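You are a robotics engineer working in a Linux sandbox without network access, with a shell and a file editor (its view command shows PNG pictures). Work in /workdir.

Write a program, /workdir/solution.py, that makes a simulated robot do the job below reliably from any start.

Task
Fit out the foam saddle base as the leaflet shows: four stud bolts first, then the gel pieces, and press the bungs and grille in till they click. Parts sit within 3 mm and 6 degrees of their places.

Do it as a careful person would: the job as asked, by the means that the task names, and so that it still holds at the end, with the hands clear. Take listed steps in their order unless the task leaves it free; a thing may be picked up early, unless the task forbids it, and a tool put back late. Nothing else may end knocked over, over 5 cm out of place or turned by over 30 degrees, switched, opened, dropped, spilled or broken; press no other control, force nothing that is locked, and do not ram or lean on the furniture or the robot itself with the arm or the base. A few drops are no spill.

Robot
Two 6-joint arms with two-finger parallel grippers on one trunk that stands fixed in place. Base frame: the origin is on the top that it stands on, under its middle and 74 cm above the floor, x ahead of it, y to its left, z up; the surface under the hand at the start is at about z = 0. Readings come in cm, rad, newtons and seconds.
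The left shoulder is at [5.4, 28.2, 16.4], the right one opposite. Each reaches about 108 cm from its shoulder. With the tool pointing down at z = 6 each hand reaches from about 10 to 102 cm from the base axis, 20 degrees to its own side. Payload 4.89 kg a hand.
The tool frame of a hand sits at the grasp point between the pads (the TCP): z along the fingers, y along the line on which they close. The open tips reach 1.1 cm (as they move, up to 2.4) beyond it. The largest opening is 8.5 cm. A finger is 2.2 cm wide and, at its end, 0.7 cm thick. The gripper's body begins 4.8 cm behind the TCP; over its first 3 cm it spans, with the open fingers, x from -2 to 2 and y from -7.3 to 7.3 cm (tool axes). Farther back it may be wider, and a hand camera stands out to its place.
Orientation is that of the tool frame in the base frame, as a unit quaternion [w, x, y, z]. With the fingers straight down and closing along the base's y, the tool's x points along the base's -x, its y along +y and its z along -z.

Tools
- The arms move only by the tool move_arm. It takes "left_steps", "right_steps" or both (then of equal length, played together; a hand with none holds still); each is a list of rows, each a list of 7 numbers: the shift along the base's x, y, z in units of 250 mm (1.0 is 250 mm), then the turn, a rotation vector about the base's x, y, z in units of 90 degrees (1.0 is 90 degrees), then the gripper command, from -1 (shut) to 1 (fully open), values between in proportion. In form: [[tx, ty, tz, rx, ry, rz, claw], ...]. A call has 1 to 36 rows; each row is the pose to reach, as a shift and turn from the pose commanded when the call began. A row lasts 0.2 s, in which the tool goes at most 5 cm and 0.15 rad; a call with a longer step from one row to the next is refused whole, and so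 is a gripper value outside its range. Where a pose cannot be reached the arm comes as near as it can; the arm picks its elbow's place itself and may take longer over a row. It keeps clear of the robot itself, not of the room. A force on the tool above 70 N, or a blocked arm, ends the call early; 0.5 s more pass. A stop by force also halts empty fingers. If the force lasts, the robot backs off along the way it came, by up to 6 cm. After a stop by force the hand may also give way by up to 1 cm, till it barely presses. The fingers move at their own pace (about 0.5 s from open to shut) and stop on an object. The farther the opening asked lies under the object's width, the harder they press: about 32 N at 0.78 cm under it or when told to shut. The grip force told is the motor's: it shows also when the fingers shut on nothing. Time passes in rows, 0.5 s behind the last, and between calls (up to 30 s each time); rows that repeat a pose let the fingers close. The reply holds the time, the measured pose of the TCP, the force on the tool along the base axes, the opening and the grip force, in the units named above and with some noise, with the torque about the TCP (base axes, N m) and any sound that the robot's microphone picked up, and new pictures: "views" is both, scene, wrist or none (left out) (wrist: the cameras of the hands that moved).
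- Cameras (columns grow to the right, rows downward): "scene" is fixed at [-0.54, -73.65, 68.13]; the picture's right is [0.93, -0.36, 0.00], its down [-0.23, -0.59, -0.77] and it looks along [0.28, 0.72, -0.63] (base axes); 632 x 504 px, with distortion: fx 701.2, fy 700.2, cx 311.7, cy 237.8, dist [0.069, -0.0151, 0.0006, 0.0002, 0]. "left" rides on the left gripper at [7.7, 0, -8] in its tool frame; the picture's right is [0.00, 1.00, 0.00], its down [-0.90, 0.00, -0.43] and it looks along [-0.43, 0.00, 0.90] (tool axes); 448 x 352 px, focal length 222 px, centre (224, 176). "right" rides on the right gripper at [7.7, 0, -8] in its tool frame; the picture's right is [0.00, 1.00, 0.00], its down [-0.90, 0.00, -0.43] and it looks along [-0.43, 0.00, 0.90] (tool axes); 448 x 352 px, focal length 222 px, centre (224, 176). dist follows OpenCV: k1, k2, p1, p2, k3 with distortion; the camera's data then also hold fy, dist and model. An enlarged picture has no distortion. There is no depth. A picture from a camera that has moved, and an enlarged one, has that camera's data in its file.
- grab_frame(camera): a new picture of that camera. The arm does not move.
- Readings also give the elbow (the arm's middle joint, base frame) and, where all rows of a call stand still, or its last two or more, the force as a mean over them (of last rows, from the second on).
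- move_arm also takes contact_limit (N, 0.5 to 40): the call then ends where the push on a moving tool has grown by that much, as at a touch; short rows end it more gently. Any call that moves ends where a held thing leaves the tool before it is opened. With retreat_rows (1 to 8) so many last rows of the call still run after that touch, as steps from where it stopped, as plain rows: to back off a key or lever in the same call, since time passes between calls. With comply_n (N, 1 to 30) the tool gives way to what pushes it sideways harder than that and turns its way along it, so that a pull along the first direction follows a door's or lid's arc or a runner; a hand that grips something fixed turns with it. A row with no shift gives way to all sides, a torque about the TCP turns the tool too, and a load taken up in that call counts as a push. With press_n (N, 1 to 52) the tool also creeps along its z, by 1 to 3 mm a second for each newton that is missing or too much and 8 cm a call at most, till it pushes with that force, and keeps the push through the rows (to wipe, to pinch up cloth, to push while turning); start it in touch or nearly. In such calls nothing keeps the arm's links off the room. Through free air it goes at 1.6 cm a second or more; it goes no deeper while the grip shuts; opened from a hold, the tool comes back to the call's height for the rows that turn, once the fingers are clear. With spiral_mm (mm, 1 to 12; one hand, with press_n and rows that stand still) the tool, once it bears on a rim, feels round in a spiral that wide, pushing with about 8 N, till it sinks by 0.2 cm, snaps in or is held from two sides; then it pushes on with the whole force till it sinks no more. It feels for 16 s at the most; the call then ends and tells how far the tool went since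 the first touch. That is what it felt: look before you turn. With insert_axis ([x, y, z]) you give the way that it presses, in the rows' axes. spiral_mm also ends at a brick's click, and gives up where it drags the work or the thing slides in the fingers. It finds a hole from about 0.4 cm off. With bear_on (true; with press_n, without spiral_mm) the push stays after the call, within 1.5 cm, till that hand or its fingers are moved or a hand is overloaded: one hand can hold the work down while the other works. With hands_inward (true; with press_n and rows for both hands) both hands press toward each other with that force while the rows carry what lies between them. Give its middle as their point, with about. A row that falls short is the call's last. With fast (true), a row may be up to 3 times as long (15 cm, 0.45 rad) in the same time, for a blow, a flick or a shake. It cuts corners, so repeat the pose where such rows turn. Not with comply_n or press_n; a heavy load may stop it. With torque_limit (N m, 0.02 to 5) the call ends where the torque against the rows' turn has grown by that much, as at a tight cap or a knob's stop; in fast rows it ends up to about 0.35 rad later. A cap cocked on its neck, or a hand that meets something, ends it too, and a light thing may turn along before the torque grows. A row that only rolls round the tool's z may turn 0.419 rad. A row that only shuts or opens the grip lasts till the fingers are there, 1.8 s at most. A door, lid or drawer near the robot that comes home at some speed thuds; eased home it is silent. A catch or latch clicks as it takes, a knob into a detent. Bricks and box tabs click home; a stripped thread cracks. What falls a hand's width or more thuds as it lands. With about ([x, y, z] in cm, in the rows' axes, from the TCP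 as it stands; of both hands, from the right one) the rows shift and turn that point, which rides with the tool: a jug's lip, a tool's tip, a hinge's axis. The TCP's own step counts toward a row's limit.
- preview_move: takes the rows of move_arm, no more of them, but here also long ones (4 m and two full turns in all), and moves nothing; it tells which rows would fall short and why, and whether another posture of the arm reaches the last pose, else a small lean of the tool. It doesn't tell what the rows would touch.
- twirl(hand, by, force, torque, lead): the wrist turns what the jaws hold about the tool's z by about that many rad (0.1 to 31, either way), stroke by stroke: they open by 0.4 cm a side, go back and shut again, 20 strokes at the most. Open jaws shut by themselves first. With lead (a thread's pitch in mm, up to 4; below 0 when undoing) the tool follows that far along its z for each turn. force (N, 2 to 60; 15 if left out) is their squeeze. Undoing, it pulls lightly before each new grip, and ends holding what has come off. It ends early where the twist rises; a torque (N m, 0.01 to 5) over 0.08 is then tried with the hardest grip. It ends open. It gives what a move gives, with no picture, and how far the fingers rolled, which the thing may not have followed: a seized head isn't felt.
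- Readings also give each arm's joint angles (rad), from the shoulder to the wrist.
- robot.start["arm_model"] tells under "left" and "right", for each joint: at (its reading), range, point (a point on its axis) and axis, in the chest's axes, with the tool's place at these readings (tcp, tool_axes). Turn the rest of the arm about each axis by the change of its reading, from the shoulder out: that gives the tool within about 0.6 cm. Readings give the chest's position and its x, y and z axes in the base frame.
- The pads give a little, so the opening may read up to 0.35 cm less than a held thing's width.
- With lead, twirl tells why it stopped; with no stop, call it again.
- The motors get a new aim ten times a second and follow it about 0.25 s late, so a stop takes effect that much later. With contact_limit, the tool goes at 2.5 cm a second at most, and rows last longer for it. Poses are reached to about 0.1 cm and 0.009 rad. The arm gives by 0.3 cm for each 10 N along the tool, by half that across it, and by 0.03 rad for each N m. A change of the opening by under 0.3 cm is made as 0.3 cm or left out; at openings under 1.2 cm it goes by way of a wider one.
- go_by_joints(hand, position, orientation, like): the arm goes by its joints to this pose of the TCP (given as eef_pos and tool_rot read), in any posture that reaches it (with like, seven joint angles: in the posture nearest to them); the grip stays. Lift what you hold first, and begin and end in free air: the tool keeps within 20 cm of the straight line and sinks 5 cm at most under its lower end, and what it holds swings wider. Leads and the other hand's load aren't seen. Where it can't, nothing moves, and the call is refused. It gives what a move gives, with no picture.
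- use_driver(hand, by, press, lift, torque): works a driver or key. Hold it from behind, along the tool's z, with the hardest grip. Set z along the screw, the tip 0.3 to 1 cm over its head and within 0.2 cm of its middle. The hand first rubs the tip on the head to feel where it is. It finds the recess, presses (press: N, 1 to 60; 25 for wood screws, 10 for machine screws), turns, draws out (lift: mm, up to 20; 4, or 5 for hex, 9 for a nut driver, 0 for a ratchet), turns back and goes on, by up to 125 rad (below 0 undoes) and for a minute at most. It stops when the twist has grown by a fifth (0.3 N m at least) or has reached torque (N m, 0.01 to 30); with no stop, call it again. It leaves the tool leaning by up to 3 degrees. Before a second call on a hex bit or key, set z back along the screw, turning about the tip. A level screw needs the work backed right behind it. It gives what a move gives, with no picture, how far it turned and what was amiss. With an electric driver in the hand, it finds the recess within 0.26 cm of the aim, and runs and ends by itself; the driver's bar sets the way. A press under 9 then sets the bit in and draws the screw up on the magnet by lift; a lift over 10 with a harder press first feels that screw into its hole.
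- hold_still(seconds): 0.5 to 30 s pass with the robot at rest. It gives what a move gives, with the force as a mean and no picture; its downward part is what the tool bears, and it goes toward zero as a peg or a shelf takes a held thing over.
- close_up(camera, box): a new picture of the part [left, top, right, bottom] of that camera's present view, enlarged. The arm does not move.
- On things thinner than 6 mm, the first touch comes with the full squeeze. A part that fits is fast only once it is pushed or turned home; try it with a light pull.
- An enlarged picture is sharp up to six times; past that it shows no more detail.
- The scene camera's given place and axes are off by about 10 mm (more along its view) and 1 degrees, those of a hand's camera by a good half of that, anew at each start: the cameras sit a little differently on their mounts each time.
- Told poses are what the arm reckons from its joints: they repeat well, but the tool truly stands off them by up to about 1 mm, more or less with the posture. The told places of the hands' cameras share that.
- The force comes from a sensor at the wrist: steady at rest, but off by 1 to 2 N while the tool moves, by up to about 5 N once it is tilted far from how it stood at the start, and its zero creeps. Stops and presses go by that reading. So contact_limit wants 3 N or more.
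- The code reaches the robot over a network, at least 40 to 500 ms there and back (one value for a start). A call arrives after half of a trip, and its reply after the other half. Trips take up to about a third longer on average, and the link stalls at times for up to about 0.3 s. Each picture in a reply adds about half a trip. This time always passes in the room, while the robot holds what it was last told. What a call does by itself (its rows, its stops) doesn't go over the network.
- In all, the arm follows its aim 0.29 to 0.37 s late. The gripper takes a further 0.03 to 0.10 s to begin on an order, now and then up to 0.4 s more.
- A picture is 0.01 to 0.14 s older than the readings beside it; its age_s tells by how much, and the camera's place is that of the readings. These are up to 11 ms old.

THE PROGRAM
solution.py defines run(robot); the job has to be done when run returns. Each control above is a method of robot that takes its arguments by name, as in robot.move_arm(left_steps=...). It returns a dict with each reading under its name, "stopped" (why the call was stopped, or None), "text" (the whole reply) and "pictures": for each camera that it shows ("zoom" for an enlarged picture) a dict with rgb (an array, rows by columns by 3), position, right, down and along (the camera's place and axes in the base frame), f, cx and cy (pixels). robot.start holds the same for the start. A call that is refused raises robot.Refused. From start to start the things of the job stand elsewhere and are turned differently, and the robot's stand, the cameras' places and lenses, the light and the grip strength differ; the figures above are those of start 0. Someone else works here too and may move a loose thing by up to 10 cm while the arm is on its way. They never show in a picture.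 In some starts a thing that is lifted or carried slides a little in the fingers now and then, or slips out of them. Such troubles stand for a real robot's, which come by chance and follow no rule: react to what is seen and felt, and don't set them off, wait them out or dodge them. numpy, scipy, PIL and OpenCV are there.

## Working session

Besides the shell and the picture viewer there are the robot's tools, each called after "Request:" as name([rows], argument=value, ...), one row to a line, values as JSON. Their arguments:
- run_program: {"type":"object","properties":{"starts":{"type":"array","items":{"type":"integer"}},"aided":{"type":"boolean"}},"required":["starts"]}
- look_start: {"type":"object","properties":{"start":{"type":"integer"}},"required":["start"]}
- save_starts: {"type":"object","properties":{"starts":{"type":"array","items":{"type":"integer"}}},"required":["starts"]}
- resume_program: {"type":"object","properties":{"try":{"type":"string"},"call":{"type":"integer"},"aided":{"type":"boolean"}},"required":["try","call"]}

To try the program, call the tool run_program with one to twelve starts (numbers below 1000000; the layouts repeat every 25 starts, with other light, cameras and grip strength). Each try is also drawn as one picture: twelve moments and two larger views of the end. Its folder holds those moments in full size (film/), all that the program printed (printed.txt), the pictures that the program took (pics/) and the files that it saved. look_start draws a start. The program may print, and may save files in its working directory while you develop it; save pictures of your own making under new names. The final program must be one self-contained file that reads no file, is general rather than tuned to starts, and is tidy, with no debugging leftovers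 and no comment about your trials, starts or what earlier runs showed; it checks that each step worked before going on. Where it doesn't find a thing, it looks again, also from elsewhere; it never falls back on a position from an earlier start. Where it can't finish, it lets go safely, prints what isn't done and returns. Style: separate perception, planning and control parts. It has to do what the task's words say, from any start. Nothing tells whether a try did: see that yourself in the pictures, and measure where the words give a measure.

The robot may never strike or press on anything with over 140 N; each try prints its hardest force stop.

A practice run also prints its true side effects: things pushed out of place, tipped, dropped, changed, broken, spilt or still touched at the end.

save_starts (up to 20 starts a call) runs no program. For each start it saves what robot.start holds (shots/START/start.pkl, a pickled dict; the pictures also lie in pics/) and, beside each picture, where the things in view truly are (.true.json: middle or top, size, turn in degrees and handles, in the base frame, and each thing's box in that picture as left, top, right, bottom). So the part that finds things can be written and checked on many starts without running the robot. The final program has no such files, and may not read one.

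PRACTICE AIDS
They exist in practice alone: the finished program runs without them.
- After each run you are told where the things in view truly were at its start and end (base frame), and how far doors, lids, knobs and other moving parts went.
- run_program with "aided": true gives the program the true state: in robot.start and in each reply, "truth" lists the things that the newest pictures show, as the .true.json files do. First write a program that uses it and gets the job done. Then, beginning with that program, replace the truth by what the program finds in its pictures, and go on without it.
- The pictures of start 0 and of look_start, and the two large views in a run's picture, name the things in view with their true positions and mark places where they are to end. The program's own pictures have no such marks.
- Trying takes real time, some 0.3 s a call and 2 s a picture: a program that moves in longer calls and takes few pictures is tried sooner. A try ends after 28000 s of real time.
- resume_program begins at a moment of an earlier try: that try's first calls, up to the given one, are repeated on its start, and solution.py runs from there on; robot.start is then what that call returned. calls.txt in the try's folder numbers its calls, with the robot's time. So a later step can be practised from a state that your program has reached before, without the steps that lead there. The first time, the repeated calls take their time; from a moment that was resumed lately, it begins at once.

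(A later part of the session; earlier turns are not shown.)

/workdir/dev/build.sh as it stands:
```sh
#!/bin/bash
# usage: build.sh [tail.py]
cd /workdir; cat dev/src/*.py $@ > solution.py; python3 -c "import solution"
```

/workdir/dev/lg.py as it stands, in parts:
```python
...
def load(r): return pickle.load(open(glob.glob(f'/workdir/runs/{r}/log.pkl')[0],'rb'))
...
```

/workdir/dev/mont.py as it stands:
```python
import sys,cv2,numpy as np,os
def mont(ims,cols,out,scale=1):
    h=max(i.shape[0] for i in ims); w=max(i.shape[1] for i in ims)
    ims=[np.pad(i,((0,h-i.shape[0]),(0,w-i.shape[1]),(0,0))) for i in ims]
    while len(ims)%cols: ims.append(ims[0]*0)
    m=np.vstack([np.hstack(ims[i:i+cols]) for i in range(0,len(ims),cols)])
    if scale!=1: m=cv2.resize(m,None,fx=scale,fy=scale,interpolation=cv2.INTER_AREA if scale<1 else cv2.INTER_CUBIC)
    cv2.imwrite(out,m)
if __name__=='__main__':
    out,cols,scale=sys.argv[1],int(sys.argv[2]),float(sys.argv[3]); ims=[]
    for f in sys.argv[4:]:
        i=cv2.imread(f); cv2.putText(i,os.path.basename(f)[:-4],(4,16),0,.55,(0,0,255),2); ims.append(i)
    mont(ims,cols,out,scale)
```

Request:
run_program(starts=[0,2,3,4], aided=true)

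```text
start 0: the program ran to its end; ended at 1169 s after 674 calls; force stops 0; side effects: none; picture: runs/013_start0/film.png
truly, at the start (base frame, cm): stud bolt middle [24.2, 14.9, 3.6], turned -42.0 degrees; stud bolt middle [29.0, 19.0, 3.6], turned -90.0 degrees; stud bolt middle [29.0, 24.0, 3.6], turned -90.0 degrees; large gel pad middle [20.2, -18.3, 2.0], turned 19.0 degrees; large gel pad middle [33.0, -33.8, 1.4], turned -41.0 degrees; slim gel strip middle [44.8, -14.9, 2.0], turned 158.0 degrees; slim gel strip middle [36.8, -24.6, 2.0], turned 178.0 degrees; orange bung middle [36.5, 17.0, 2.0], turned -90.0 degrees; orange bung middle [34.1, 21.5, 2.0], turned -148.0 degrees; vent grille middle [45.0, 17.0, 2.0], turned -75.0 degrees; gel leaflet middle [63.0, 0.0, 13.3], turned -90.0 degrees; foam saddle base middle [36.2, 0.0, 5.2], turned -90.0 degrees; gel work board middle [35.5, 0.0, 2.3], turned -90.0 degrees; yellow cloth middle [37.6, 48.2, 1.8], its own corners [[26.0, 44.4, 0.1], [35.1, 47.7, 0.1], [49.4, 57.6, 0.1], [38.7, 43.6, 5.5]], 21% lying open
truly, at the end (base frame, cm): large gel pad middle [28.7, -5.7, 7.3], turned -89.0 degrees; large gel pad middle [28.5, 4.8, 7.3], turned -89.0 degrees; slim gel strip middle [40.3, -19.3, 2.0], turned 180.0 degrees; slim gel strip middle [36.2, 3.5, 7.3], turned -114.0 degrees; orange bung middle [36.5, 17.0, 2.0], turned -90.0 degrees; orange bung middle [34.1, 21.5, 2.0], turned -148.0 degrees; vent grille middle [45.0, 17.0, 2.0], turned -75.0 degrees
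right large gel pad: the large gel pad does not go in; looking again
right large gel pad: the part slipped out of the fingers; looking again
left slim gel strip: the slim gel strip has slid too far in the fingers; looking again
Stopped: the left slim gel strip could not be fitted
Not fitted: left slim gel strip, right slim gel strip, front bung, rear bung, vent grille
t 1169 cpu 85 pics 170 previews [18, 151]

start 2: the program ran to its end; ended at 1561 s after 938 calls; force stops 0; side effects: none; picture: runs/013_start2/film.png
truly, at the start (base frame, cm): stud bolt middle [17.4, 20.3, 3.6], turned -24.0 degrees; stud bolt middle [25.2, 21.0, 3.6], turned -79.0 degrees; stud bolt middle [24.0, 29.0, 3.6], turned -90.0 degrees; large gel pad middle [20.5, -12.0, 2.0], turned -70.0 degrees; large gel pad middle [15.0, -23.8, 2.0], turned -13.0 degrees; slim gel strip middle [41.8, -14.5, 2.0], turned -85.0 degrees; slim gel strip middle [31.7, -27.3, 1.6], turned -165.0 degrees; orange bung middle [31.5, 22.0, 2.0], turned -90.0 degrees; orange bung middle [37.9, 32.3, 2.0], turned -32.0 degrees; vent grille middle [40.0, 22.0, 2.0], turned -75.0 degrees; gel leaflet middle [57.9, 3.6, 13.3], turned -90.0 degrees; yellow cloth middle [32.6, 53.2, 1.8], its own corners [[21.0, 49.4, 0.1], [30.1, 52.7, 0.1], [44.4, 62.6, 0.1], [33.7, 48.6, 5.5]], 21% lying open; foam saddle base middle [31.2, 5.0, 5.2], turned -90.0 degrees; gel work board middle [30.5, 5.0, 2.3], turned -90.0 degrees
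truly, at the end (base frame, cm): stud bolt middle [37.0, 4.8, 4.0], turned 52.0 degrees; stud bolt middle [41.2, 4.7, 4.0], turned -4.0 degrees; large gel pad middle [24.0, 10.1, 7.3], turned -91.0 degrees; large gel pad middle [23.9, -0.2, 7.3], turned -91.0 degrees; slim gel strip middle [31.5, 8.5, 7.3], turned -117.0 degrees; slim gel strip middle [31.4, 1.2, 7.3], turned -65.0 degrees; orange bung middle [22.8, -16.9, 2.0], turned -118.0 degrees; orange bung middle [34.6, -14.1, 2.0], turned -123.0 degrees; vent grille middle [40.0, 22.0, 2.0], turned -75.0 degrees
front bung: the bung does not go in; looking again
front bung: the bung does not go in; looking again
front bung: the bung does not go in; looking again
front bung: the bung does not go in; looking again
front bung: the bung does not go in; looking again
front bung: the bung does not go in; looking again
front bung: the bung does not go in; looking again
front bung: the bung does not go in; looking again
Stopped: the front bung could not be fitted
Not fitted: front bung, rear bung, vent grille
t 1561 cpu 88 pics 268 previews [18, 153]

start 3: the program ran to its end; ended at 1209 s after 756 calls; force stops 0; side effects: none; picture: runs/013_start3/film.png
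truly, at the start (base frame, cm): stud bolt middle [20.8, 19.0, 3.6], turned -113.0 degrees; stud bolt middle [18.9, 24.2, 2.4], turned 89.0 degrees; stud bolt middle [29.1, 15.2, 3.6], turned 140.0 degrees; stud bolt middle [29.0, 24.0, 3.6], turned -90.0 degrees; large gel pad middle [27.3, -33.6, 1.4], turned 61.0 degrees; slim gel strip middle [40.9, -16.2, 2.0], turned 26.0 degrees; slim gel strip middle [37.0, -22.0, 2.0], turned -102.0 degrees; orange bung middle [37.3, 16.0, 2.0], turned -118.0 degrees; orange bung middle [38.5, 32.7, 0.8], turned 78.0 degrees; vent grille middle [43.5, 17.0, 2.0], turned 16.0 degrees; foam saddle base middle [36.2, 0.0, 5.2], turned -90.0 degrees; gel leaflet middle [63.5, 4.6, 13.3], turned -90.0 degrees; gel work board middle [35.5, 0.0, 2.3], turned -90.0 degrees; yellow cloth middle [37.6, 48.2, 1.8], its own corners [[26.0, 44.4, 0.1], [35.1, 47.7, 0.1], [49.4, 57.6, 0.1], [38.7, 43.6, 5.5]], 21% lying open
truly, at the end (base frame, cm): stud bolt middle [46.1, 0.0, 4.0], turned 147.0 degrees; stud bolt middle [41.9, 0.0, 4.0], turned -144.0 degrees; stud bolt middle [27.7, -5.2, 4.0], turned -128.0 degrees; large gel pad middle [14.3, -5.3, 0.8], turned 170.0 degrees; large gel pad middle [28.7, 5.3, 7.3], turned -91.0 degrees; slim gel strip middle [40.9, -16.2, 2.0], turned 26.0 degrees; slim gel strip middle [37.0, -22.0, 2.0], turned -102.0 degrees; orange bung middle [37.3, 16.0, 2.0], turned -118.0 degrees; orange bung middle [38.5, 32.7, 0.8], turned 78.0 degrees; vent grille middle [43.5, 17.0, 2.0], turned 16.0 degrees
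Stopped: the right large gel pad could not be fitted
Not fitted: right large gel pad, left slim gel strip, right slim gel strip, front bung, rear bung, vent grille
t 1209 cpu 324 pics 170 previews [144, 178]

start 4: the program ran to its end; ended at 1636 s after 1114 calls; force stops 1, the hardest at 70 N; side effects: none; picture: runs/013_start4/film.png
truly, at the start (base frame, cm): stud bolt middle [24.0, 19.0, 3.6], turned -90.0 degrees; stud bolt middle [19.9, 21.6, 3.6], turned -121.0 degrees; stud bolt middle [29.6, 16.1, 3.6], turned -104.0 degrees; stud bolt middle [29.0, 24.0, 3.6], turned -90.0 degrees; large gel pad middle [22.8, -15.5, 2.0], turned 67.0 degrees; large gel pad middle [18.9, -30.1, 1.9], turned -109.0 degrees; slim gel strip middle [44.2, -19.7, 2.0], turned -91.0 degrees; slim gel strip middle [36.7, -26.1, 2.0], turned 27.0 degrees; orange bung middle [36.5, 17.0, 2.0], turned -90.0 degrees; orange bung middle [39.9, 24.9, 2.0], turned 117.0 degrees; vent grille middle [47.3, 17.0, 2.0], turned -79.0 degrees; gel leaflet middle [63.0, 0.0, 13.3], turned -90.0 degrees; yellow cloth middle [37.6, 48.2, 1.8], its own corners [[26.0, 44.4, 0.1], [35.1, 47.7, 0.1], [49.4, 57.6, 0.1], [38.7, 43.6, 5.5]], 21% lying open; foam saddle base middle [36.2, 0.0, 5.2], turned -90.0 degrees; gel work board middle [35.5, 0.0, 2.3], turned -90.0 degrees
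truly, at the end (base frame, cm): stud bolt middle [41.8, -0.4, 4.0], turned -47.0 degrees; stud bolt middle [46.0, -0.5, 4.0], turned -53.0 degrees; large gel pad middle [28.7, 4.9, 7.3], turned -90.0 degrees; large gel pad middle [28.6, -5.5, 7.3], turned -91.0 degrees; slim gel strip middle [36.2, -4.1, 7.3], turned -66.0 degrees; slim gel strip middle [36.3, 3.3, 7.3], turned 64.0 degrees; orange bung middle [39.4, -19.4, 2.0], turned -169.0 degrees; orange bung middle [31.7, -17.5, 2.0], turned 86.0 degrees; vent grille middle [47.3, 17.0, 2.0], turned -79.0 degrees
left large gel pad: the left arm: stopped in row 11 (left hand): the force on the tool passed its limit at 70 N (the readings are from after the stop); the commanded pose is now the measured one; looking again
left large gel pad: the large gel pad is no longer where it was; looking again
front bung: the bung does not go in; looking again
front bung: the bung does not go in; looking again
front bung: the bung does not go in; looking again
front bung: the bung does not go in; looking again
front bung: the bung does not go in; looking again
front bung: the bung does not go in; looking again
front bung: the bung does not go in; looking again
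front bung: the part slipped out of the fingers; looking again
Stopped: the front bung could not be fitted
Not fitted: front bung, rear bung, vent grille
t 1636 cpu 140 pics 296 previews [62, 209]
```

```bash
cd /workdir; cut -c1-200 runs/013_start0/events.txt
```

```text
 136.3  23 stock [('bolt', 24, 15, 4, 0, 0.61), ('bolt', 15, 24, 2, 0, 0.6), ('bolt', 29, 24, 3, 0, 0.6), ('bolt', 29, 19, 4, 0, 0.54), (' pad', 33, -34, 1, 12, 0.87), (' pad', 20, -18, 2, 5, 0.69), (
 136.3  23 == right stud bolt
 171.4  25   examine right [29.1 24.1  3.5] tilt 0 q0.56 err[ 0.1   0.06 -0.1 ] tilt0
 183.2  26   pick w1.76 lean0 cost0.00 
 187.4  27   held q0.67 [-0.27  0.02  0.24] [-0.4 -6.4 -0.1] err[ 0.54  0.3  -0.34] tilt1
 196.2  28      play {'contact_limit': 5} dz1.88 z11.75 [-0.  1.  1.] stopped in row 3 (right hand): the force on the to
 199.5  29   held q0.68 [-1.14  0.    1.06] [-0.3 16.  -0.2] err[ 1.05  0.6  -1.39] tilt1
 207.4  30      play {'contact_limit': 5} dz2.47 z12.66 [-1.  0.  1.] stopped in row 15 (right hand): the force on the t
 211.0  31   held q0.61 [-0.01  0.    0.  ] [0.  0.2 0.1] err[ 1.04  0.53 -1.43] tilt1
 219.0  32      play {'contact_limit': 5} dz2.43 z12.63 [-1. -0.  0.] stopped in row 15 (right hand): the force on the t
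 222.5  33   held q0.63 [-0.01  0.02  0.  ] [ 0.2  0.  -0.2] err[ 0.98  0.63 -1.38] tilt1
 232.2  34      play {'contact_limit': 5} dz1.55 z11.74 [-1.  1.  1.] stopped in row 5 (right hand): the force on the to
 235.8  35   held q0.68 [ 1.35 -0.01 -1.34] [-0.2 -9.6  0.1] err[ 0.17  0.1  -0.02] tilt1
 253.2  38   seated True err[ 0.13  0.03 -0.05] tilt0
 253.2  38 == left stud bolt
 265.6  40   examine right [29.1 19.1  3.6] tilt 0 q0.51 err[ 0.09  0.05 -0.05] tilt0
 277.1  41   pick w1.76 lean0 cost0.00 
 281.7  42   held q0.72 [-0.11  0.02 -0.01] [-0.5  0.4  0. ] err[ 0.12 -0.03 -0.1 ] tilt1
 299.6  45   seated True err[ 0.09  0.04 -0.01] tilt0
 299.6  45 == front nose stud bolt
 312.1  47   examine right [24.3 14.9  3.6] tilt 0 q0.67 err[ 0.07  0.04 -0.02] tilt0
 323.9  48   pick w1.76 lean0 cost0.00 
 328.0  49   held q0.83 [-0.14  0.03  0.01] [-0.1  1.  -0. ] err[ 0.02  0.13 -0.1 ] tilt1
 344.5  52   seated True err[ 0.07 -0.08 -0.1 ] tilt0
 344.5  52 == rear nose stud bolt
 356.0  54   examine right [15.  23.8  2.4] tilt 0 q0.62 err[ 0.07  0.04 -0.05] tilt0
 367.2  55   pick w1.80 lean0 cost0.00 
 371.8  56   held q0.84 [-0.08  0.02  0.02] [-1.4  0.7 -0.4] err[ 0.03  0.05 -0.08] tilt2
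 388.5  59   seated True err[-0.02  0.1  -0.1 ] tilt0
 388.5  59 == left large gel pad
 399.8  61   examine right [ 33.1 -33.8   1.4] tilt 11 q0.77 err[ 0.11 -0.02  0.01] tilt12
 411.3  62   pick w4.99 lean7 cost0.49 
 416.1  63   held q0.79 [-0.06  0.03 -0.03] [ 0.1 -1.6 -0.4] err[ 0.09  0.03 -0.07] tilt12
 433.6  64      play {'contact_limit': 5} dz0.38 z10.52 [-1.  0.  0.] stopped in row 19 (right hand): the force on the t
 435.8  64      play {'press_n': 10} dz-0.01 z10.51 [-2. -2. 10.] 
 440.6  66   seated True err[ 0.03 -0.04  0.02] tilt0
 440.6  66 == right large gel pad
 474.7  68   examine left [ 20.3 -18.4   2. ] tilt 0 q0.72 err[ 0.11 -0.09  0.01] tilt0
 487.1  69   pick w4.99 lean0 cost0.00 
 492.6  70   held q0.87 [ 0.04 -0.06  0.02] [-0.7  0.   0.1] err[ 0.11 -0.09 -0.01] tilt1
 497.6  71      play {'contact_limit': 5} dz0.52 z10.13 [0. 1. 0.] stopped in row 5 (left hand): the force on the too
 500.3  72   held q0.90 [-0.01 -0.    0.01] [-0.   0.3 -0. ] err[ 0.11 -0.07  0.02] tilt2
 505.4  73      play {'contact_limit': 5} dz0.39 z10.01 [ 0.  0. -1.] stopped in row 6 (left hand): the force on the too
 508.1  74   held q0.89 [-0. -0.  0.] [-0.1 -0.1  0.1] err[ 0.15 -0.05  0.06] tilt1
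 513.0  75      play {'contact_limit': 5} dz0.49 z10.12 [-0.  0.  0.] stopped in row 5 (left hand): the force on the too
 515.7  76   held q0.88 [-0.  0.  0.] [ 0.  0. -0.] err[ 0.1  -0.06  0.02] tilt1
 520.9  77      play {'contact_limit': 5} dz0.31 z9.94 [-0.  1. -1.] stopped in row 6 (left hand): the force on the too
 523.5  78   held q0.88 [-0.  0.  0.] [ 0. -0. -0.] err[ 0.08 -0.02  0.02] tilt1
 528.8  79      play {'contact_limit': 5} dz0.50 z10.13 [-0.  1.  1.] stopped in row 6 (left hand): the force on the too
 531.5  80   held q0.89 [-0. -0. -0.] [-0.2  0.2  0.1] err[ 0.08 -0.06 -0.  ] tilt1
 536.4  81      play {'contact_limit': 5} dz0.46 z10.10 [ 0.  1. -0.] stopped in row 5 (left hand): the force on the too
 539.0  82   held q0.87 [-0. -0.  0.] [-0.   0.1 -0. ] err[ 0.14 -0.02  0.04] tilt1
 544.3  83      play {'contact_limit': 5} dz0.46 z10.10 [-0.  1. -0.] stopped in row 6 (left hand): the force on the too
 546.9  84   held q0.87 [-0.  0.  0.] [-0.  0.  0.] err[ 0.14 -0.01 -0.01] tilt1
 552.2  85      play {'contact_limit': 5} dz0.36 z10.01 [ 0.  0. -1.] stopped in row 6 (left hand): the force on the too
 554.9  85    !! insert the large gel pad does not go in
 564.3  85      play {'contact_limit': 5} dz0.37 z4.26 [-0.  0. -0.] stopped in row 13 (left hand): the force on the to
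 568.6  85   set down [ 28.1 -19.3   2. ] 1
 580.5  88 stock [(' pad', 28, -20, 2, 4, 0.62), ('trip', 37, -25, 2, 4, 0.8)]
 593.2  90   examine left [ 28.3 -19.6   2. ] tilt 1 q0.83 err[ 0.11 -0.09 -0.01] tilt0
 604.5  91   pick w4.99 lean0 cost0.00 
 606.5  91    !! play the part slipped out of the fingers
 618.6  94 stock [(' pad', 28, -19, 2, 1, 0.66), ('trip', 37, -25, 2, 2, 0.81)]
 631.2  96   examine left [ 28.4 -19.2   2. ] tilt 1 q0.81 err[ 0.1  -0.08  0.02] tilt0
 642.4  97   pick w4.99 lean0 cost0.00 
 648.2  98   held q0.86 [-0.03 -0.06  0.04] [-0.1  1.1  0.1] err[ 0.17 -0.07  0.05] tilt1
 653.2  99      play {'contact_limit': 5} dz0.56 z10.16 [-0.  0.  1.] stopped in row 5 (left hand): the force on the too
 655.9 100   held q0.88 [-0.01 -0.    0.02] [-0.  -0.1  0. ] err[ 0.09 -0.05 -0.  ] tilt1
 661.0 101      play {'contact_limit': 5} dz0.51 z10.11 [-1.  0.  0.] stopped in row 6 (left hand): the force on the too
 663.7 102   held q0.88 [-0.01  0.    0.01] [ 0.   0.4 -0.1] err[ 0.12 -0.09 -0.04] tilt1
 668.9 103      play {'contact_limit': 5} dz0.57 z10.17 [-0.  1.  0.] stopped in row 6 (left hand): the force on the too
 671.6 104   held q0.88 [-0.  0.  0.] [ 0.  0. -0.] err[ 0.14 -0.07  0.01] tilt2
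 676.8 105      play {'contact_limit': 5} dz0.43 z10.03 [-0.  1. -1.] stopped in row 6 (left hand): the force on the too
 679.5 106   held q0.89 [ 0. -0.  0.] [-0.1 -0.   0. ] err[ 0.12 -0.06 -0.05] tilt1
 684.8 107      play {'contact_limit': 5} dz0.53 z10.14 [0. 1. 1.] stopped in row 6 (left hand): the force on the too
 687.5 108   held q0.88 [-0. -0.  0.] [ 0.  0. -0.] err[ 0.06 -0.1   0.03] tilt1
 692.8 109      play {'contact_limit': 5} dz0.43 z10.04 [-0.  1. -1.] stopped in row 6 (left hand): the force on the too
 695.4 110   held q0.88 [0. 0. 0.] [ 0.  0. -0.] err[ 0.09 -0.03 -0.02] tilt2
 700.7 111      play {'contact_limit': 5} dz0.54 z10.14 [-0.  0.  0.] stopped in row 6 (left hand): the force on the too
 703.3 112   held q0.89 [-0.  0.  0.] [-0.1  0.   0. ] err[ 0.13 -0.1  -0.04] tilt1
 726.8 113      play {'contact_limit': 5} dz0.33 z10.45 [0. 0. 1.] stopped in row 19 (left hand): the force on the to
 728.8 113      play {'press_n': 10} dz0.00 z10.45 [-2.  3. 10.] 
 733.7 115   seated True err[ 0.12 -0.04 -0.  ] tilt0
 733.7 115 == left slim gel strip
 745.2 117   examine left [ 36.9 -24.7   2. ] tilt 0 q0.84 err[ 0.11 -0.08  0.02] tilt0
 756.6 118   pick w1.87 lean0 cost0.00 
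 761.1 119   held q0.73 [-0.01 -0.06  0.02] [-0.2  0.8  0.3] err[ 0.03 -0.07  0.12] tilt0
 778.5 120      play {'contact_limit': 5} dz0.30 z10.45 [0. 0. 0.] stopped in row 20 (left hand): the force on the to
 780.6 120      play {'press_n': 10} dz0.00 z10.45 [-2.  2. 11.] 
 785.4 122   seated False err[-0.   -0.15  0.05] tilt0
 797.7 125 stock [('trip', 36, 3, 7, 20, 0.74)]
 808.9 127   examine left [ 44.9 -15.    2. ] tilt 0 q0.89 err[ 0.12 -0.08  0.04] tilt0
 820.7 128   pick w1.87 lean12 cost0.87 
 825.7 129   held q0.74 [-0.1  -0.06  0.08] [0.2 4.7 0.2] err[ 0.02 -0.02  0.13] tilt9
 825.7 130    !! insert the slim gel strip has slid too far in the fingers
 833.7 130      play {'contact_limit': 5} dz0.24 z4.61 [0. 0. 1.] stopped in row 12 (left hand): the force on the to
 838.0 130   set down [ 40.4 -19.2   2. ] 0
 849.9 133 stock [('trip', 41, -19, 2, 3, 0.68)]
 862.2 135   examine left [ 40.5 -19.2   2. ] tilt 0 q0.75 err[ 0.08 -0.06  0.01] tilt0
 876.7 136   pick w5.28 lean0 cost5.05 TURN
 890.2 136   set down [ 40.4 -19.2   2. ] 0
 902.1 139 stock [('trip', 40, -19, 2, 3, 0.75)]
 912.9 141   examine left [ 40.5 -19.2   2. ] tilt 0 q0.91 err[ 0.07 -0.12 -0.  ] tilt0
 924.1 142   pick w5.28 lean0 cost5.00 TURN
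 934.8 142   set down [ 40.4 -19.2   2. ] 0
 946.8 145 stock [('trip', 40, -19, 2, 3, 0.75)]
 976.8 147   examine right [ 40.5 -19.    2. ] tilt 0 q0.93 err[ 0.07 -0.05  0.05] tilt0
 988.0 148   pick w5.28 lean0 cost5.04 TURN
 996.2 148      play {'contact_limit': 5} dz0.06 z3.56 [-1.  0.  0.] stopped in row 15 (right hand): the force on the t
1000.5 148   set down [ 40.4 -19.2   2. ] 0
1012.2 151 stock [('trip', 40, -19, 2, 3, 0.53)]
1026.2 153   examine right [ 40.4 -19.2   2. ] tilt 0 q0.89 err[ 0.11 -0.03 -0.  ] tilt0
1037.9 154   pick w5.28 lean0 cost5.00 TURN
1048.8 154   set down [ 40.4 -19.2   2. ] 0
1060.5 157 stock [('trip', 40, -19, 2, 2, 0.58)]
1074.6 159   examine right [ 40.4 -19.3   2. ] tilt 0 q0.90 err[0.11 0.05 0.02] tilt0
1086.0 160   pick w5.28 lean0 cost5.00 TURN
1096.8 160   set down [ 40.4 -19.2   2. ] 0
1108.4 163 stock [('trip', 40, -19, 2, 6, 0.65)]
1122.7 165   examine right [ 40.4 -19.2   2. ] tilt 0 q0.88 err[0.07 0.06 0.02] tilt0
1134.1 166   pick w5.28 lean0 cost5.00 TURN
1140.4 166      play {'contact_limit': 5} dz0.01 z3.51 [-1.  1.  0.] stopped in row 15 (right hand): the force on the t
1144.7 166   set down [ 40.4 -19.2   2. ] 0
1156.3 169 stock [('trip', 40, -19, 2, 174, 0.66)]
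1156.3 169    !! fit the left slim gel strip could not be fitted
```

```bash
cd /workdir && cat > dev/ev.sh <<'E'
#!/bin/bash
sed -e "s/{'contact_limit': \([0-9]*\)}/CL/; s/stopped in row/row/; s/(\(left\|right\) hand).*force on the.*//; s/{'press_n': \([0-9]*\)}/P\1/; s/  */ /g; s/\([0-9]\)\. /\1 /g; s/0\./\./g" /workdir/runs/$1/events.txt | cut -c1-${2:-150}
E
chmod +x dev/ev.sh; sed -i 's#; s/0\\./\\./g##' dev/ev.sh; dev/ev.sh 013_start2 | awk '/== left large/{p=1} p' | head -62; grep -A8 "front bung" runs/010_start11/printed.txt | cut -c1-120
```

```text
 367.6 55 == left large gel pad
 379.2 57 examine right [ 20.5 -11.9 2 ] tilt 0 q0.81 err[0.01 0.06 0.03] tilt0
 390.1 58 pick w4.99 lean0 cost0.10 
 393.9 59 held q0.85 [0.03 0.08 0.01] [-0.2 0.1 -0.1] err[0.04 0.1 0.06] tilt1
 410.9 60 play CL dz0.26 z10.44 [ 0 -0 0.] row 19 
 413.0 60 play P10 dz0.00 z10.44 [-1 -3 10.] 
 417.8 62 seated True err[0.06 0.12 0.04] tilt0
 417.8 62 == right large gel pad
 451.6 64 examine left [ 15.2 -23.8 2 ] tilt 0 q0.73 err[ 0.15 0.04 -0.02] tilt0
 465.2 65 pick w5.04 lean0 cost0.00 
 472.6 66 held q0.85 [-0.14 0.01 -0 ] [-1.4 0.2 -0.1] err[ 0.15 0.06 -0.04] tilt2
 477.4 67 play CL dz0.37 z10.03 [ 0 0 -0.] row 6 
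 480.0 68 held q0.84 [-0.01 -0 -0 ] [-0.4 1.1 0.1] err[ 0.14 0.07 -0.05] tilt2
 484.9 69 play CL dz0.38 z10.08 [0 0 1.] row 5 
 487.5 70 held q0.86 [ 0 -0 -0.] [-0 0.2 0 ] err[ 0.11 0.1 -0.03] tilt2
 492.4 71 play CL dz0.38 z10.09 [-0 -0 1.] row 5 
 495.1 72 held q0.86 [ 0 -0 -0.] [ 0 0.1 -0 ] err[ 0.19 0.09 -0.01] tilt3
 518.2 73 play CL dz0.38 z10.52 [0 0 1.] row 20 
 520.3 73 play P10 dz-0.01 z10.51 [-2 3 11.] 
 525.0 75 seated True err[ 0.09 -0.05 0.03] tilt0
 525.0 75 == left slim gel strip
 535.1 77 examine left [ 41.9 -14.5 2 ] tilt 0 q0.82 err[0.15 0.04 0 ] tilt0
 546.3 78 pick w1.87 lean0 cost0.01 
 550.2 79 held q0.88 [0.02 0 0 ] [0.1 0.3 0.2] err[ 0.12 -0.03 0.04] tilt1
 567.1 80 play CL dz0.38 z10.52 [ 0 -0 1.] row 20 
 569.1 80 play P10 dz-0.01 z10.51 [-2 2 9.] 
 573.9 82 seated True err[0.18 0.01 0.04] tilt0
 573.9 82 == right slim gel strip
 584.5 84 examine left [ 31.8 -27.3 1.6] tilt 20 q0.78 err[ 0.11 0.02 -0.02] tilt20
 596.0 85 pick w1.92 lean19 cost0.24 
 601.3 86 held q0.87 [-0.11 0.01 -0.01] [ 0.2 -1.4 -0.8] err[ 0.17 0.07 -0.07] tilt1
 606.1 87 play CL dz0.24 z10.29 [-0 0 1.] row 6 
 608.8 88 held q0.88 [ 0 0 -0.] [-0.1 0.1 0.1] err[ 0.15 0.07 -0.06] tilt1
 625.6 89 play CL dz0.36 z10.52 [-0 0 1.] row 20 
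 627.7 89 play P10 dz-0.01 z10.51 [-2 2 11.] 
 632.5 91 seated True err[0.2 0.06 0.02] tilt0
 632.5 91 == front bung
 643.4 93 examine left [38 32.3 2 ] tilt 0 q0.86 err[0.12 0.03 0.03] tilt0
 654.9 94 pick w2.33 lean0 cost0.00 
 662.1 95 held q0.91 [-0.02 0.01 0.05] [-0 1.8 0.1] err[ 0.19 0.08 -0.03] tilt0
 666.9 96 play CL dz0.60 z10.61 [ 0 -0 1.] row 6 
 669.5 97 held q0.91 [-0 -0 0.01] [-0.2 -0.4 -0.3] err[ 0.14 0.02 -0.01] tilt1
 674.3 98 play CL dz0.59 z10.60 [ 0 -0 1.] row 5 
 676.9 99 held q0.95 [-0.01 -0 0.01] [-0.1 0.2 -0.1] err[0.12 0.06 0.01] tilt1
 681.6 100 play CL dz0.64 z10.66 [1 0 1.] row 5 
 684.2 101 held q0.97 [-0 -0 0.] [-0 0 0.2] err[ 0.1 0.04 -0.08] tilt1
 689.5 102 play CL dz0.28 z10.30 [-0 1 2.] row 8 
 692.1 103 held q0.97 [0 0 0.] [ 0.1 -0.2 -0.4] err[ 0.17 0.06 -0.04] tilt0
 696.9 104 play CL dz0.58 z10.59 [-0 0 1.] row 5 
 699.5 105 held q0.92 [ 0 -0 -0.] [-0.1 -0.1 -0.1] err[ 0.11 0.08 -0.01] tilt0
 704.9 106 play CL dz0.29 z10.30 [-0 0 2.] row 8 
 707.5 107 held q0.95 [0 0 0.] [ 0 -0.2 -0 ] err[ 0.13 0.1 -0.07] tilt1
 712.4 108 play CL dz0.62 z10.63 [0 0 1.] row 5 
 715.0 109 held q0.93 [-0 -0 0.] [-0 0.2 -0 ] err[ 0.09 0.01 -0.1 ] tilt1
 720.3 110 play CL dz0.28 z10.29 [0 1 2.] row 8 
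 723.0 110 !! insert the bung does not go in
 735.1 110 set down [ 35.1 -14 2 ] 0
 747.0 113 stock [('bung', 35, -14, 2, 2, 0.87)]
 757.8 115 examine left [ 35.1 -13.8 2 ] tilt 0 q0.90 err[ 0.1 0.05 -0 ] tilt0
 769.1 116 pick w2.35 lean0 cost0.00 
 773.6 117 held q0.93 [-0.06 0.01 -0.02] [-0.4 1 -0.1] err[ 0.13 -0.03 -0.03] tilt0
 778.2 118 play CL dz0.45 z10.46 [-0 -0 1.] row 5 
== front bung [36.5 17.   2. ]
fit [ 0.125  0.073 -0.   ] 0.6960784313725491
down t 267.5 off [-0.02  0.01  0.05] F [-0.2 -0.   0.8] w 4.19 0.0 []
grip t 269.2 off [-0.01 -0.    0.05] F [-0.2  0.1  0.7] w 2.36 31.8 []
hover t 296.7 off [-0.04 -0.03  0.03] F [-0.6  0.3  0.4] w 2.36 31.6 []
held [-0.002  0.009  0.002  0.    -0.     0.004] 0.808641975308642
saddle [-0.037  0.026 -0.018  0.     0.    -0.002] 1.0
above t 299.1 off [-0.03 -0.01  0.01] F [-0.5 -0.2  0.4] w 2.36 32.1 []
in 0.63 t 301.5 off [ 0.01 -0.02  0.15] F [-0.9  0.1  2.9] w 2.36 31.5 []
```

```bash
cd /workdir && dev/ev.sh 013_start4 | awk '/== left large/{p=1} p' | head -12; dev/ev.sh 013_start3 | awk '/== right large/{p=1} p' | head -5; dev/ev.sh 013_start3 400| head -1; sed -n 295,312p runs/013_start0/calls.txt | cut -c1-200
```

```text
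 300.6 53 == left large gel pad
 320.4 53 play {} dz18.55 z30.49 [-4 -0 2.] row 11 
 320.4 53 !! examine the left arm: row 11 
 334.4 56 stock [(' pad', 19, -30, 2, 19, 0.75)]
 346.8 58 examine left [ 18.9 -30.3 1.8] tilt 17 q0.73 err[-0.01 -0.15 -0.06] tilt18
 353.9 59 !! pick the large gel pad is no longer where it was
 364.5 62 stock [(' pad', 17, -23, 1, 7, 0.71)]
 433.8 76 stock [(' pad', 17, -23, 1, 3, 0.71), (' pad', 23, -16, 2, 5, 0.59), ('trip', 44, -20, 2, 5, 0.79), ('trip', 37, -26, 2, 0, 0.65), ('bung', 
 504.6 83 play {} dz5.74 z30.91 [-0 -0 0.] row 11 (left hand): the arm was blocked
 531.4 89 stock [(' pad', 17, -23, 1, 2, 0.77), (' pad', 23, -16, 2, 0, 0.45), ('trip', 37, -26, 2, 4, 0.78), ('trip', 44, -20, 2, 1, 0.76), ('bung', 
 560.7 91 examine left [ 22.8 -15.6 2 ] tilt 0 q0.85 err[-0.04 -0.14 0.03] tilt0
 570.5 92 pick w7.59 lean0 cost5.01 TURN
 395.5 60 == right large gel pad
 441.2 67 play {} dz5.68 z30.92 [-0 -0 0.] row 12 (left hand): the arm was blocked
 469.5 73 stock [(' pad', 14, -5, 1, 11, 0.57), ('trip', 37, -22, 2, 3, 0.74), ('trip', 41, -16, 2, 4, 0.72), ('bung', 39, 33, 1, 5, 0.77), ('bung', 3
 571.6 87 stock [(' pad', 14, -5, 1, 2, 0.73), ('trip', 37, -22, 2, 4, 0.75), ('trip', 41, -16, 2, 3, 0.56), ('bung', 39, 33, 1, 1, 0.82), ('bung', 37
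 668.9 101 stock [(' pad', 14, -5, 0, 0, 0.62), ('trip', 37, -22, 2, 0, 0.71), ('trip', 41, -16, 2, 2, 0.58), ('bung', 37, 16, 2, 2, 0.81), ('bung', 3
 123.1 23 stock [('bolt', 19, 24, 2, 0, 0.62), ('bolt', 21, 19, 4, 0, 0.6), ('bolt', 29, 24, 3, 0, 0.59), ('bolt', 29, 15, 4, 0, 0.48), (' pad', 27, -34, 1, 14, 0.84), (' pad', 14, -5, 0, 3, 0.66), ('trip', 37, -22, 2, 0, 0.71), ('trip', 41, -16, 2, 3, 0.6), ('bung', 39, 33, 1, 1, 0.79), ('bung', 37, 16, 2, 0, 0.78), ('ille', 44, 17, 2, 5, 0.89)]
295 515.7 s move_arm
296 516.0 s close_up
297 516.3 s close_up
298 518.9 s move_arm
299 520.9 s move_arm
300 523.5 s move_arm
301 523.8 s close_up
302 524.1 s close_up
303 526.9 s move_arm
304 528.8 s move_arm
305 531.5 s move_arm
306 531.7 s close_up
307 532.1 s close_up
308 534.7 s move_arm
309 536.4 s move_arm
310 539.0 s move_arm
311 539.3 s close_up
312 539.6 s close_up
```

```bash
cd /workdir && ls runs/013_start3/film runs/013_start4/film; cat runs/013_start4/printed.txt | head -2; python3 - <<'E'
import pickle,numpy as np
s=pickle.load(open('shots/4/start.pkl','rb'))
for k,v in s['arm_model']['left'].items(): print(k,np.round(v,2).tolist())
E
```

```text
runs/013_start3/film:
00_0s.png
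01_43s.png
02_76s.png
03_113s.png
04_194s.png
05_275s.png
06_344s.png
07_496s.png
08_704s.png
09_947s.png
10_1053s.png
11_1209s.png

runs/013_start4/film:
00_0s.png
01_44s.png
02_106s.png
03_169s.png
04_233s.png
05_367s.png
06_550s.png
07_845s.png
08_991s.png
09_1159s.png
10_1426s.png
11_1636s.png
left large gel pad: the left arm: stopped in row 11 (left hand): the force on the tool passed its limit at 70 N (the readings are from after the stop); the commanded pose is now the measured one; looking again
left large gel pad: the large gel pad is no longer where it was; looking again
at [-0.02, -0.18, 0.0, 1.78, 1.6, 1.57, -0.02]
range [[-2.97, 2.97], [-1.66, 1.95], [0.0, 0.0], [0.03, 2.86], [-1.15, 4.76], [-2.97, 2.97], [-3.05, 3.05]]
point [[6.0, 42.0, 0.0], [6.3, 28.2, 0.0], [6.3, 28.2, 0.0], [-1.73, 41.13, 41.79], [37.44, 41.98, 40.85], [37.72, 29.28, 40.85], [47.72, 29.49, 30.85]]
axis [[0.0, 0.0, -1.0], [-0.02, 1.0, 0.0], [0.0, 0.0, 0.0], [-0.02, 1.0, 0.0], [0.02, -1.0, 0.0], [1.0, 0.02, 0.0], [-0.0, 0.0, 1.0]]Traceback (most recent call last):
  File "<stdin>", line 3, in <module>
    return _wrapfunc(a, 'round', decimals=decimals, out=out)
    return _wrapit(obj, method, *args, **kwds)
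    result = getattr(arr, method)(*args, **kwds)
numpy._core._exceptions._UFuncOutputCastingError: Cannot cast ufunc 'multiply' output from dtype('float64') to dtype('bool') with casting rule 'same_kind'
```

View /workdir/runs/013_start3/film.png

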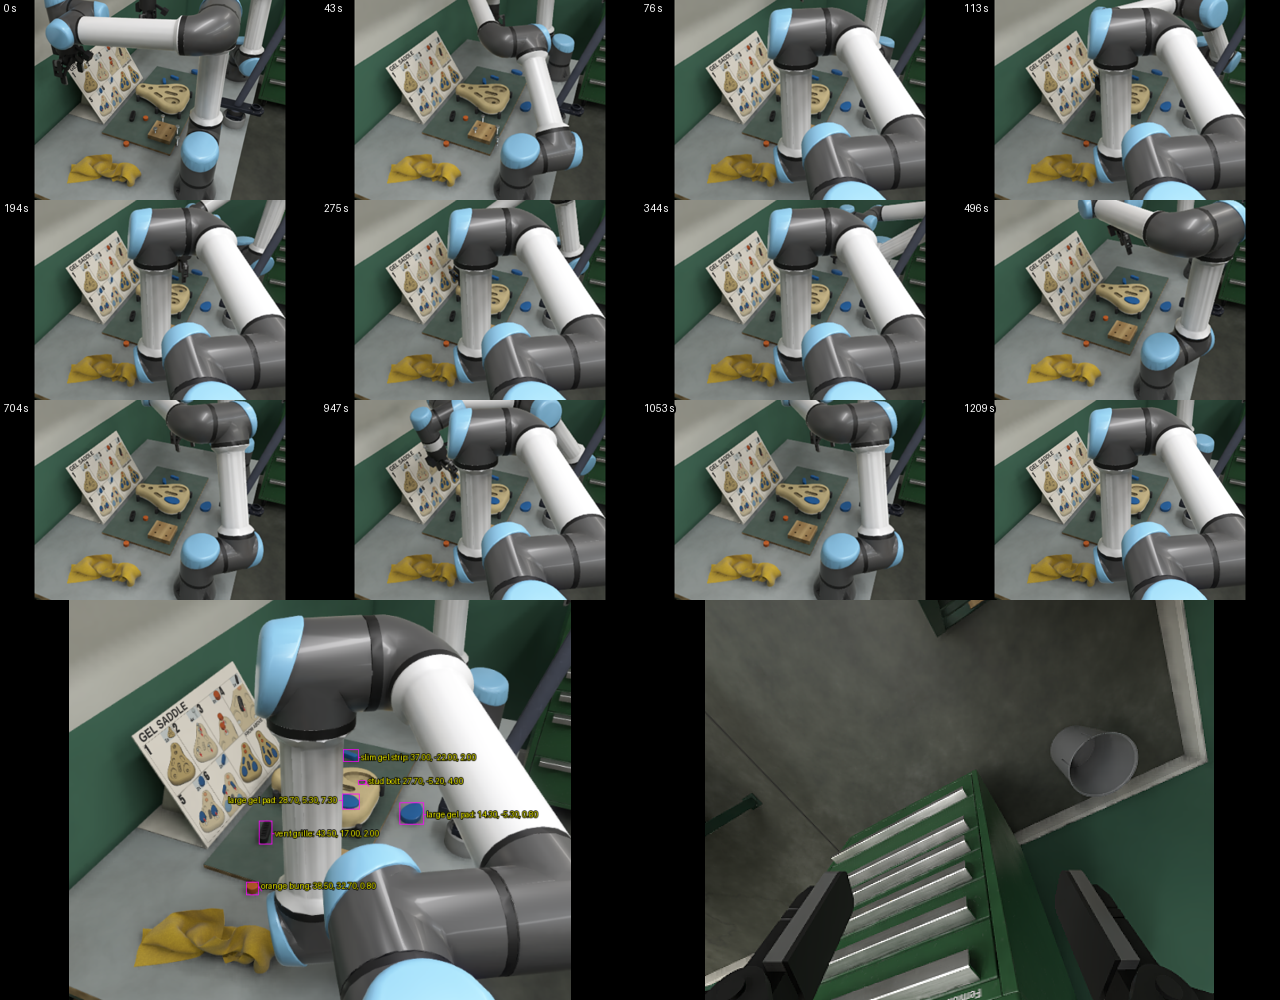

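```bash
cd /workdir && grep -n -E " (441\.2|44[01]\.[0-9]) s" runs/013_start3/calls.txt; grep -n -E " 320\.4 s" runs/013_start4/calls.txt; cat > /tmp/tail.py <<'E'
def run(robot):
    s=robot.start
    for k in('left_eef_pos','left_tool_rot','left_joint angles','left_elbow','right_eef_pos','stopped'): print(k,s.get(k))
    for c in('left','right','scene'): robot.grab_frame(camera=c)
E
dev/build.sh /tmp/tail.py
```

```text
291:291 441.2 s move_arm
292:292 441.4 s preview_move
219:219 320.4 s move_arm
```

Request:
resume_program(try="013_start4", call=219)

```text
start 4: the program ran to its end; ended at 321 s after 3 calls; force stops 1, the hardest at 70 N; side effects: none; picture: runs/014_start4/film.png
truly, at the start (base frame, cm): stud bolt middle [24.0, 19.0, 3.6], turned -90.0 degrees; stud bolt middle [19.9, 21.6, 3.6], turned -121.0 degrees; stud bolt middle [29.6, 16.1, 3.6], turned -104.0 degrees; stud bolt middle [29.0, 24.0, 3.6], turned -90.0 degrees; large gel pad middle [22.8, -15.5, 2.0], turned 67.0 degrees; large gel pad middle [18.9, -30.1, 1.9], turned -109.0 degrees; slim gel strip middle [44.2, -19.7, 2.0], turned -91.0 degrees; slim gel strip middle [36.7, -26.1, 2.0], turned 27.0 degrees; orange bung middle [36.5, 17.0, 2.0], turned -90.0 degrees; orange bung middle [39.9, 24.9, 2.0], turned 117.0 degrees; vent grille middle [47.3, 17.0, 2.0], turned -79.0 degrees; gel leaflet middle [63.0, 0.0, 13.3], turned -90.0 degrees; yellow cloth middle [37.6, 48.2, 1.8], its own corners [[26.0, 44.4, 0.1], [35.1, 47.7, 0.1], [49.4, 57.6, 0.1], [38.7, 43.6, 5.5]], 21% lying open; foam saddle base middle [36.2, 0.0, 5.2], turned -90.0 degrees; gel work board middle [35.5, 0.0, 2.3], turned -90.0 degrees
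truly, at the end (base frame, cm): stud bolt middle [27.7, -5.3, 4.0], turned -118.0 degrees; stud bolt middle [41.9, -0.1, 4.0], turned -44.0 degrees; stud bolt middle [46.0, -0.1, 4.0], turned -50.0 degrees; stud bolt middle [27.7, 5.2, 4.0], turned 175.0 degrees; large gel pad middle [22.8, -15.5, 2.0], turned 67.0 degrees; large gel pad middle [18.9, -30.1, 1.9], turned -109.0 degrees; slim gel strip middle [44.2, -19.7, 2.0], turned -91.0 degrees; slim gel strip middle [36.7, -26.1, 2.0], turned 27.0 degrees; orange bung middle [36.5, 17.0, 2.0], turned -90.0 degrees; orange bung middle [39.9, 24.9, 2.0], turned 117.0 degrees; vent grille middle [47.3, 17.0, 2.0], turned -79.0 degrees; yellow cloth middle [37.6, 48.2, 1.8], its own corners [[26.0, 44.4, 0.1], [35.1, 47.7, 0.1], [49.4, 57.6, 0.1], [38.7, 43.6, 5.5]], 21% lying open
left_eef_pos [68.68, 42.75, 30.48]
left_tool_rot [0.02, -0.477, 0.879, -0.023]
left_joint angles [-0.241, 0.257, 0.0, 1.401, 1.707, 1.536, 0.756]
left_elbow [16.61, 43.9, 57.51]
right_eef_pos [-4.44, -86.69, 31.91]
stopped stopped in row 11 (left hand): the force on the tool passed its limit at 70 N (the readings are from after the stop); the commanded pose is now the measured one
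```

```bash
cd /workdir && ls runs/014_start4/pics; python3 dev/mont.py /tmp/a.png 3 0.75 runs/014_start4/pics/*right.png runs/014_start4/pics/*left.png  runs/014_start4/pics/*scene.png shots/{1,5,12}/pics/000_scene.png; cat runs/014_start4/pics/*right.json
```

```text
252_left.json
252_left.png
253_right.json
253_right.png
254_scene.json
254_scene.png
{"position": [-0.64, -80.05, 39.96], "right": [0.8679, -0.4966, 0.0056], "down": [-0.4512, -0.7839, 0.4264], "along": [-0.2073, -0.3727, -0.9045], "f": 222.1, "cx": 224.0, "cy": 176.0, "age_s": 0.04}
```

View /tmp/a.png

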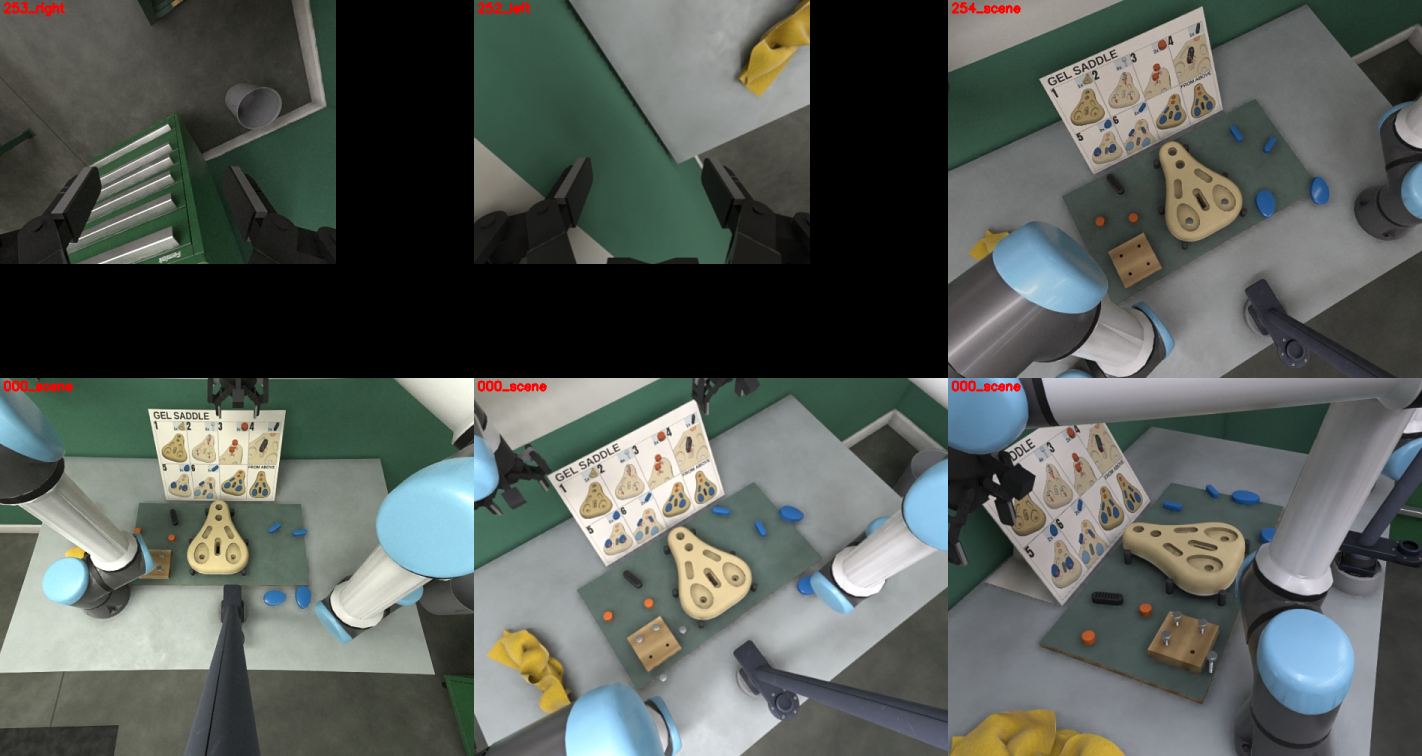

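```bash
cd /workdir && python3 - <<'E'
import json,numpy as np,cv2
def ray(f,u,v):
    c=json.load(open(f)); K=np.array([[c['f'],0,c['cx']],[0,c.get('fy',c['f']),c['cy']],[0,0,1]])
    x,y=cv2.undistortPoints(np.array([[[u,v]]],float),K,np.array(c.get('dist',[0]*5),float))[0,0]
    d=np.array(c['along'])+x*np.array(c['right'])+y*np.array(c['down']); return np.array(c['position']),d
f='runs/014_start4/pics/254_scene.json'
for n,(u,v) in dict(front=(1253,283),polefoot=(1272,318),polefar=(1415,372),ring=(1262,312),ring2=(1294,352)).items():
    p,d=ray(f,(u-948)/.75,v/.75); print(n,(p-d*p[1]/d[1]).round(1))
f='shots/5/pics/000_scene.json'
for n,(u,v) in dict(front=(741,645),polefoot=(765,675),polefar=(945,715),ring2=(783,703)).items():
    p,d=ray(f,(u-474)/.75,(v-378)/.75); print(n,(p-d*p[1]/d[1]).round(1))
for f,u,v in (('shots/1/pics/000_scene.json',380/.75,(458-378)/.75),('runs/014_start4/pics/254_scene.json',(1306-948)/.75,5/.75),('shots/5/pics/000_scene.json',(790-474)/.75,(395-378)/.75),('shots/1/pics/000_scene.json',434/.75,(673-378)/.75)):
    p,d=ray(f,u,v); print('table corner',(p-d*p[2]/d[2]).round(1))
import pickle
print([ (np.round(s['left_eef_pos']).astype(int).tolist(),np.round(s['right_eef_pos']).astype(int).tolist()) for s in (pickle.load(open(f'shots/{i}/start.pkl','rb')) for i in (0,1,2,5,12,18,19,20))])
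E
```

```text
front [7.  0.  8.2]
polefoot [-1.6  0.   6.9]
polefar [-5.1  0.  59.3]
ring [-0.3  0.  -1.1]
ring2 [-9.2  0.   9.4]
front [7.3 0.  8.4]
polefoot [-1.5  0.  10.7]
polefar [-12.1   0.   68.4]
ring2 [-8.7  0.   7.9]
table corner [ 61.6 -59.5  -0. ]
table corner [ 73.  -61.9   0. ]
table corner [ 68.1 -69.    0. ]
table corner [-17.1 -58.6   0. ]
[([55, 26, 29], [54, -14, 31]), ([58, 56, 36], [47, -1, 35]), ([49, 38, 29], [56, -6, 34]), ([51, 22, 39], [50, -25, 37]), ([49, 47, 31], [39, 3, 37]), ([50, 26, 39], [58, -23, 36]), ([54, 35, 30], [47, -9, 39]), ([55, 38, 32], [47, -10, 35])]
```

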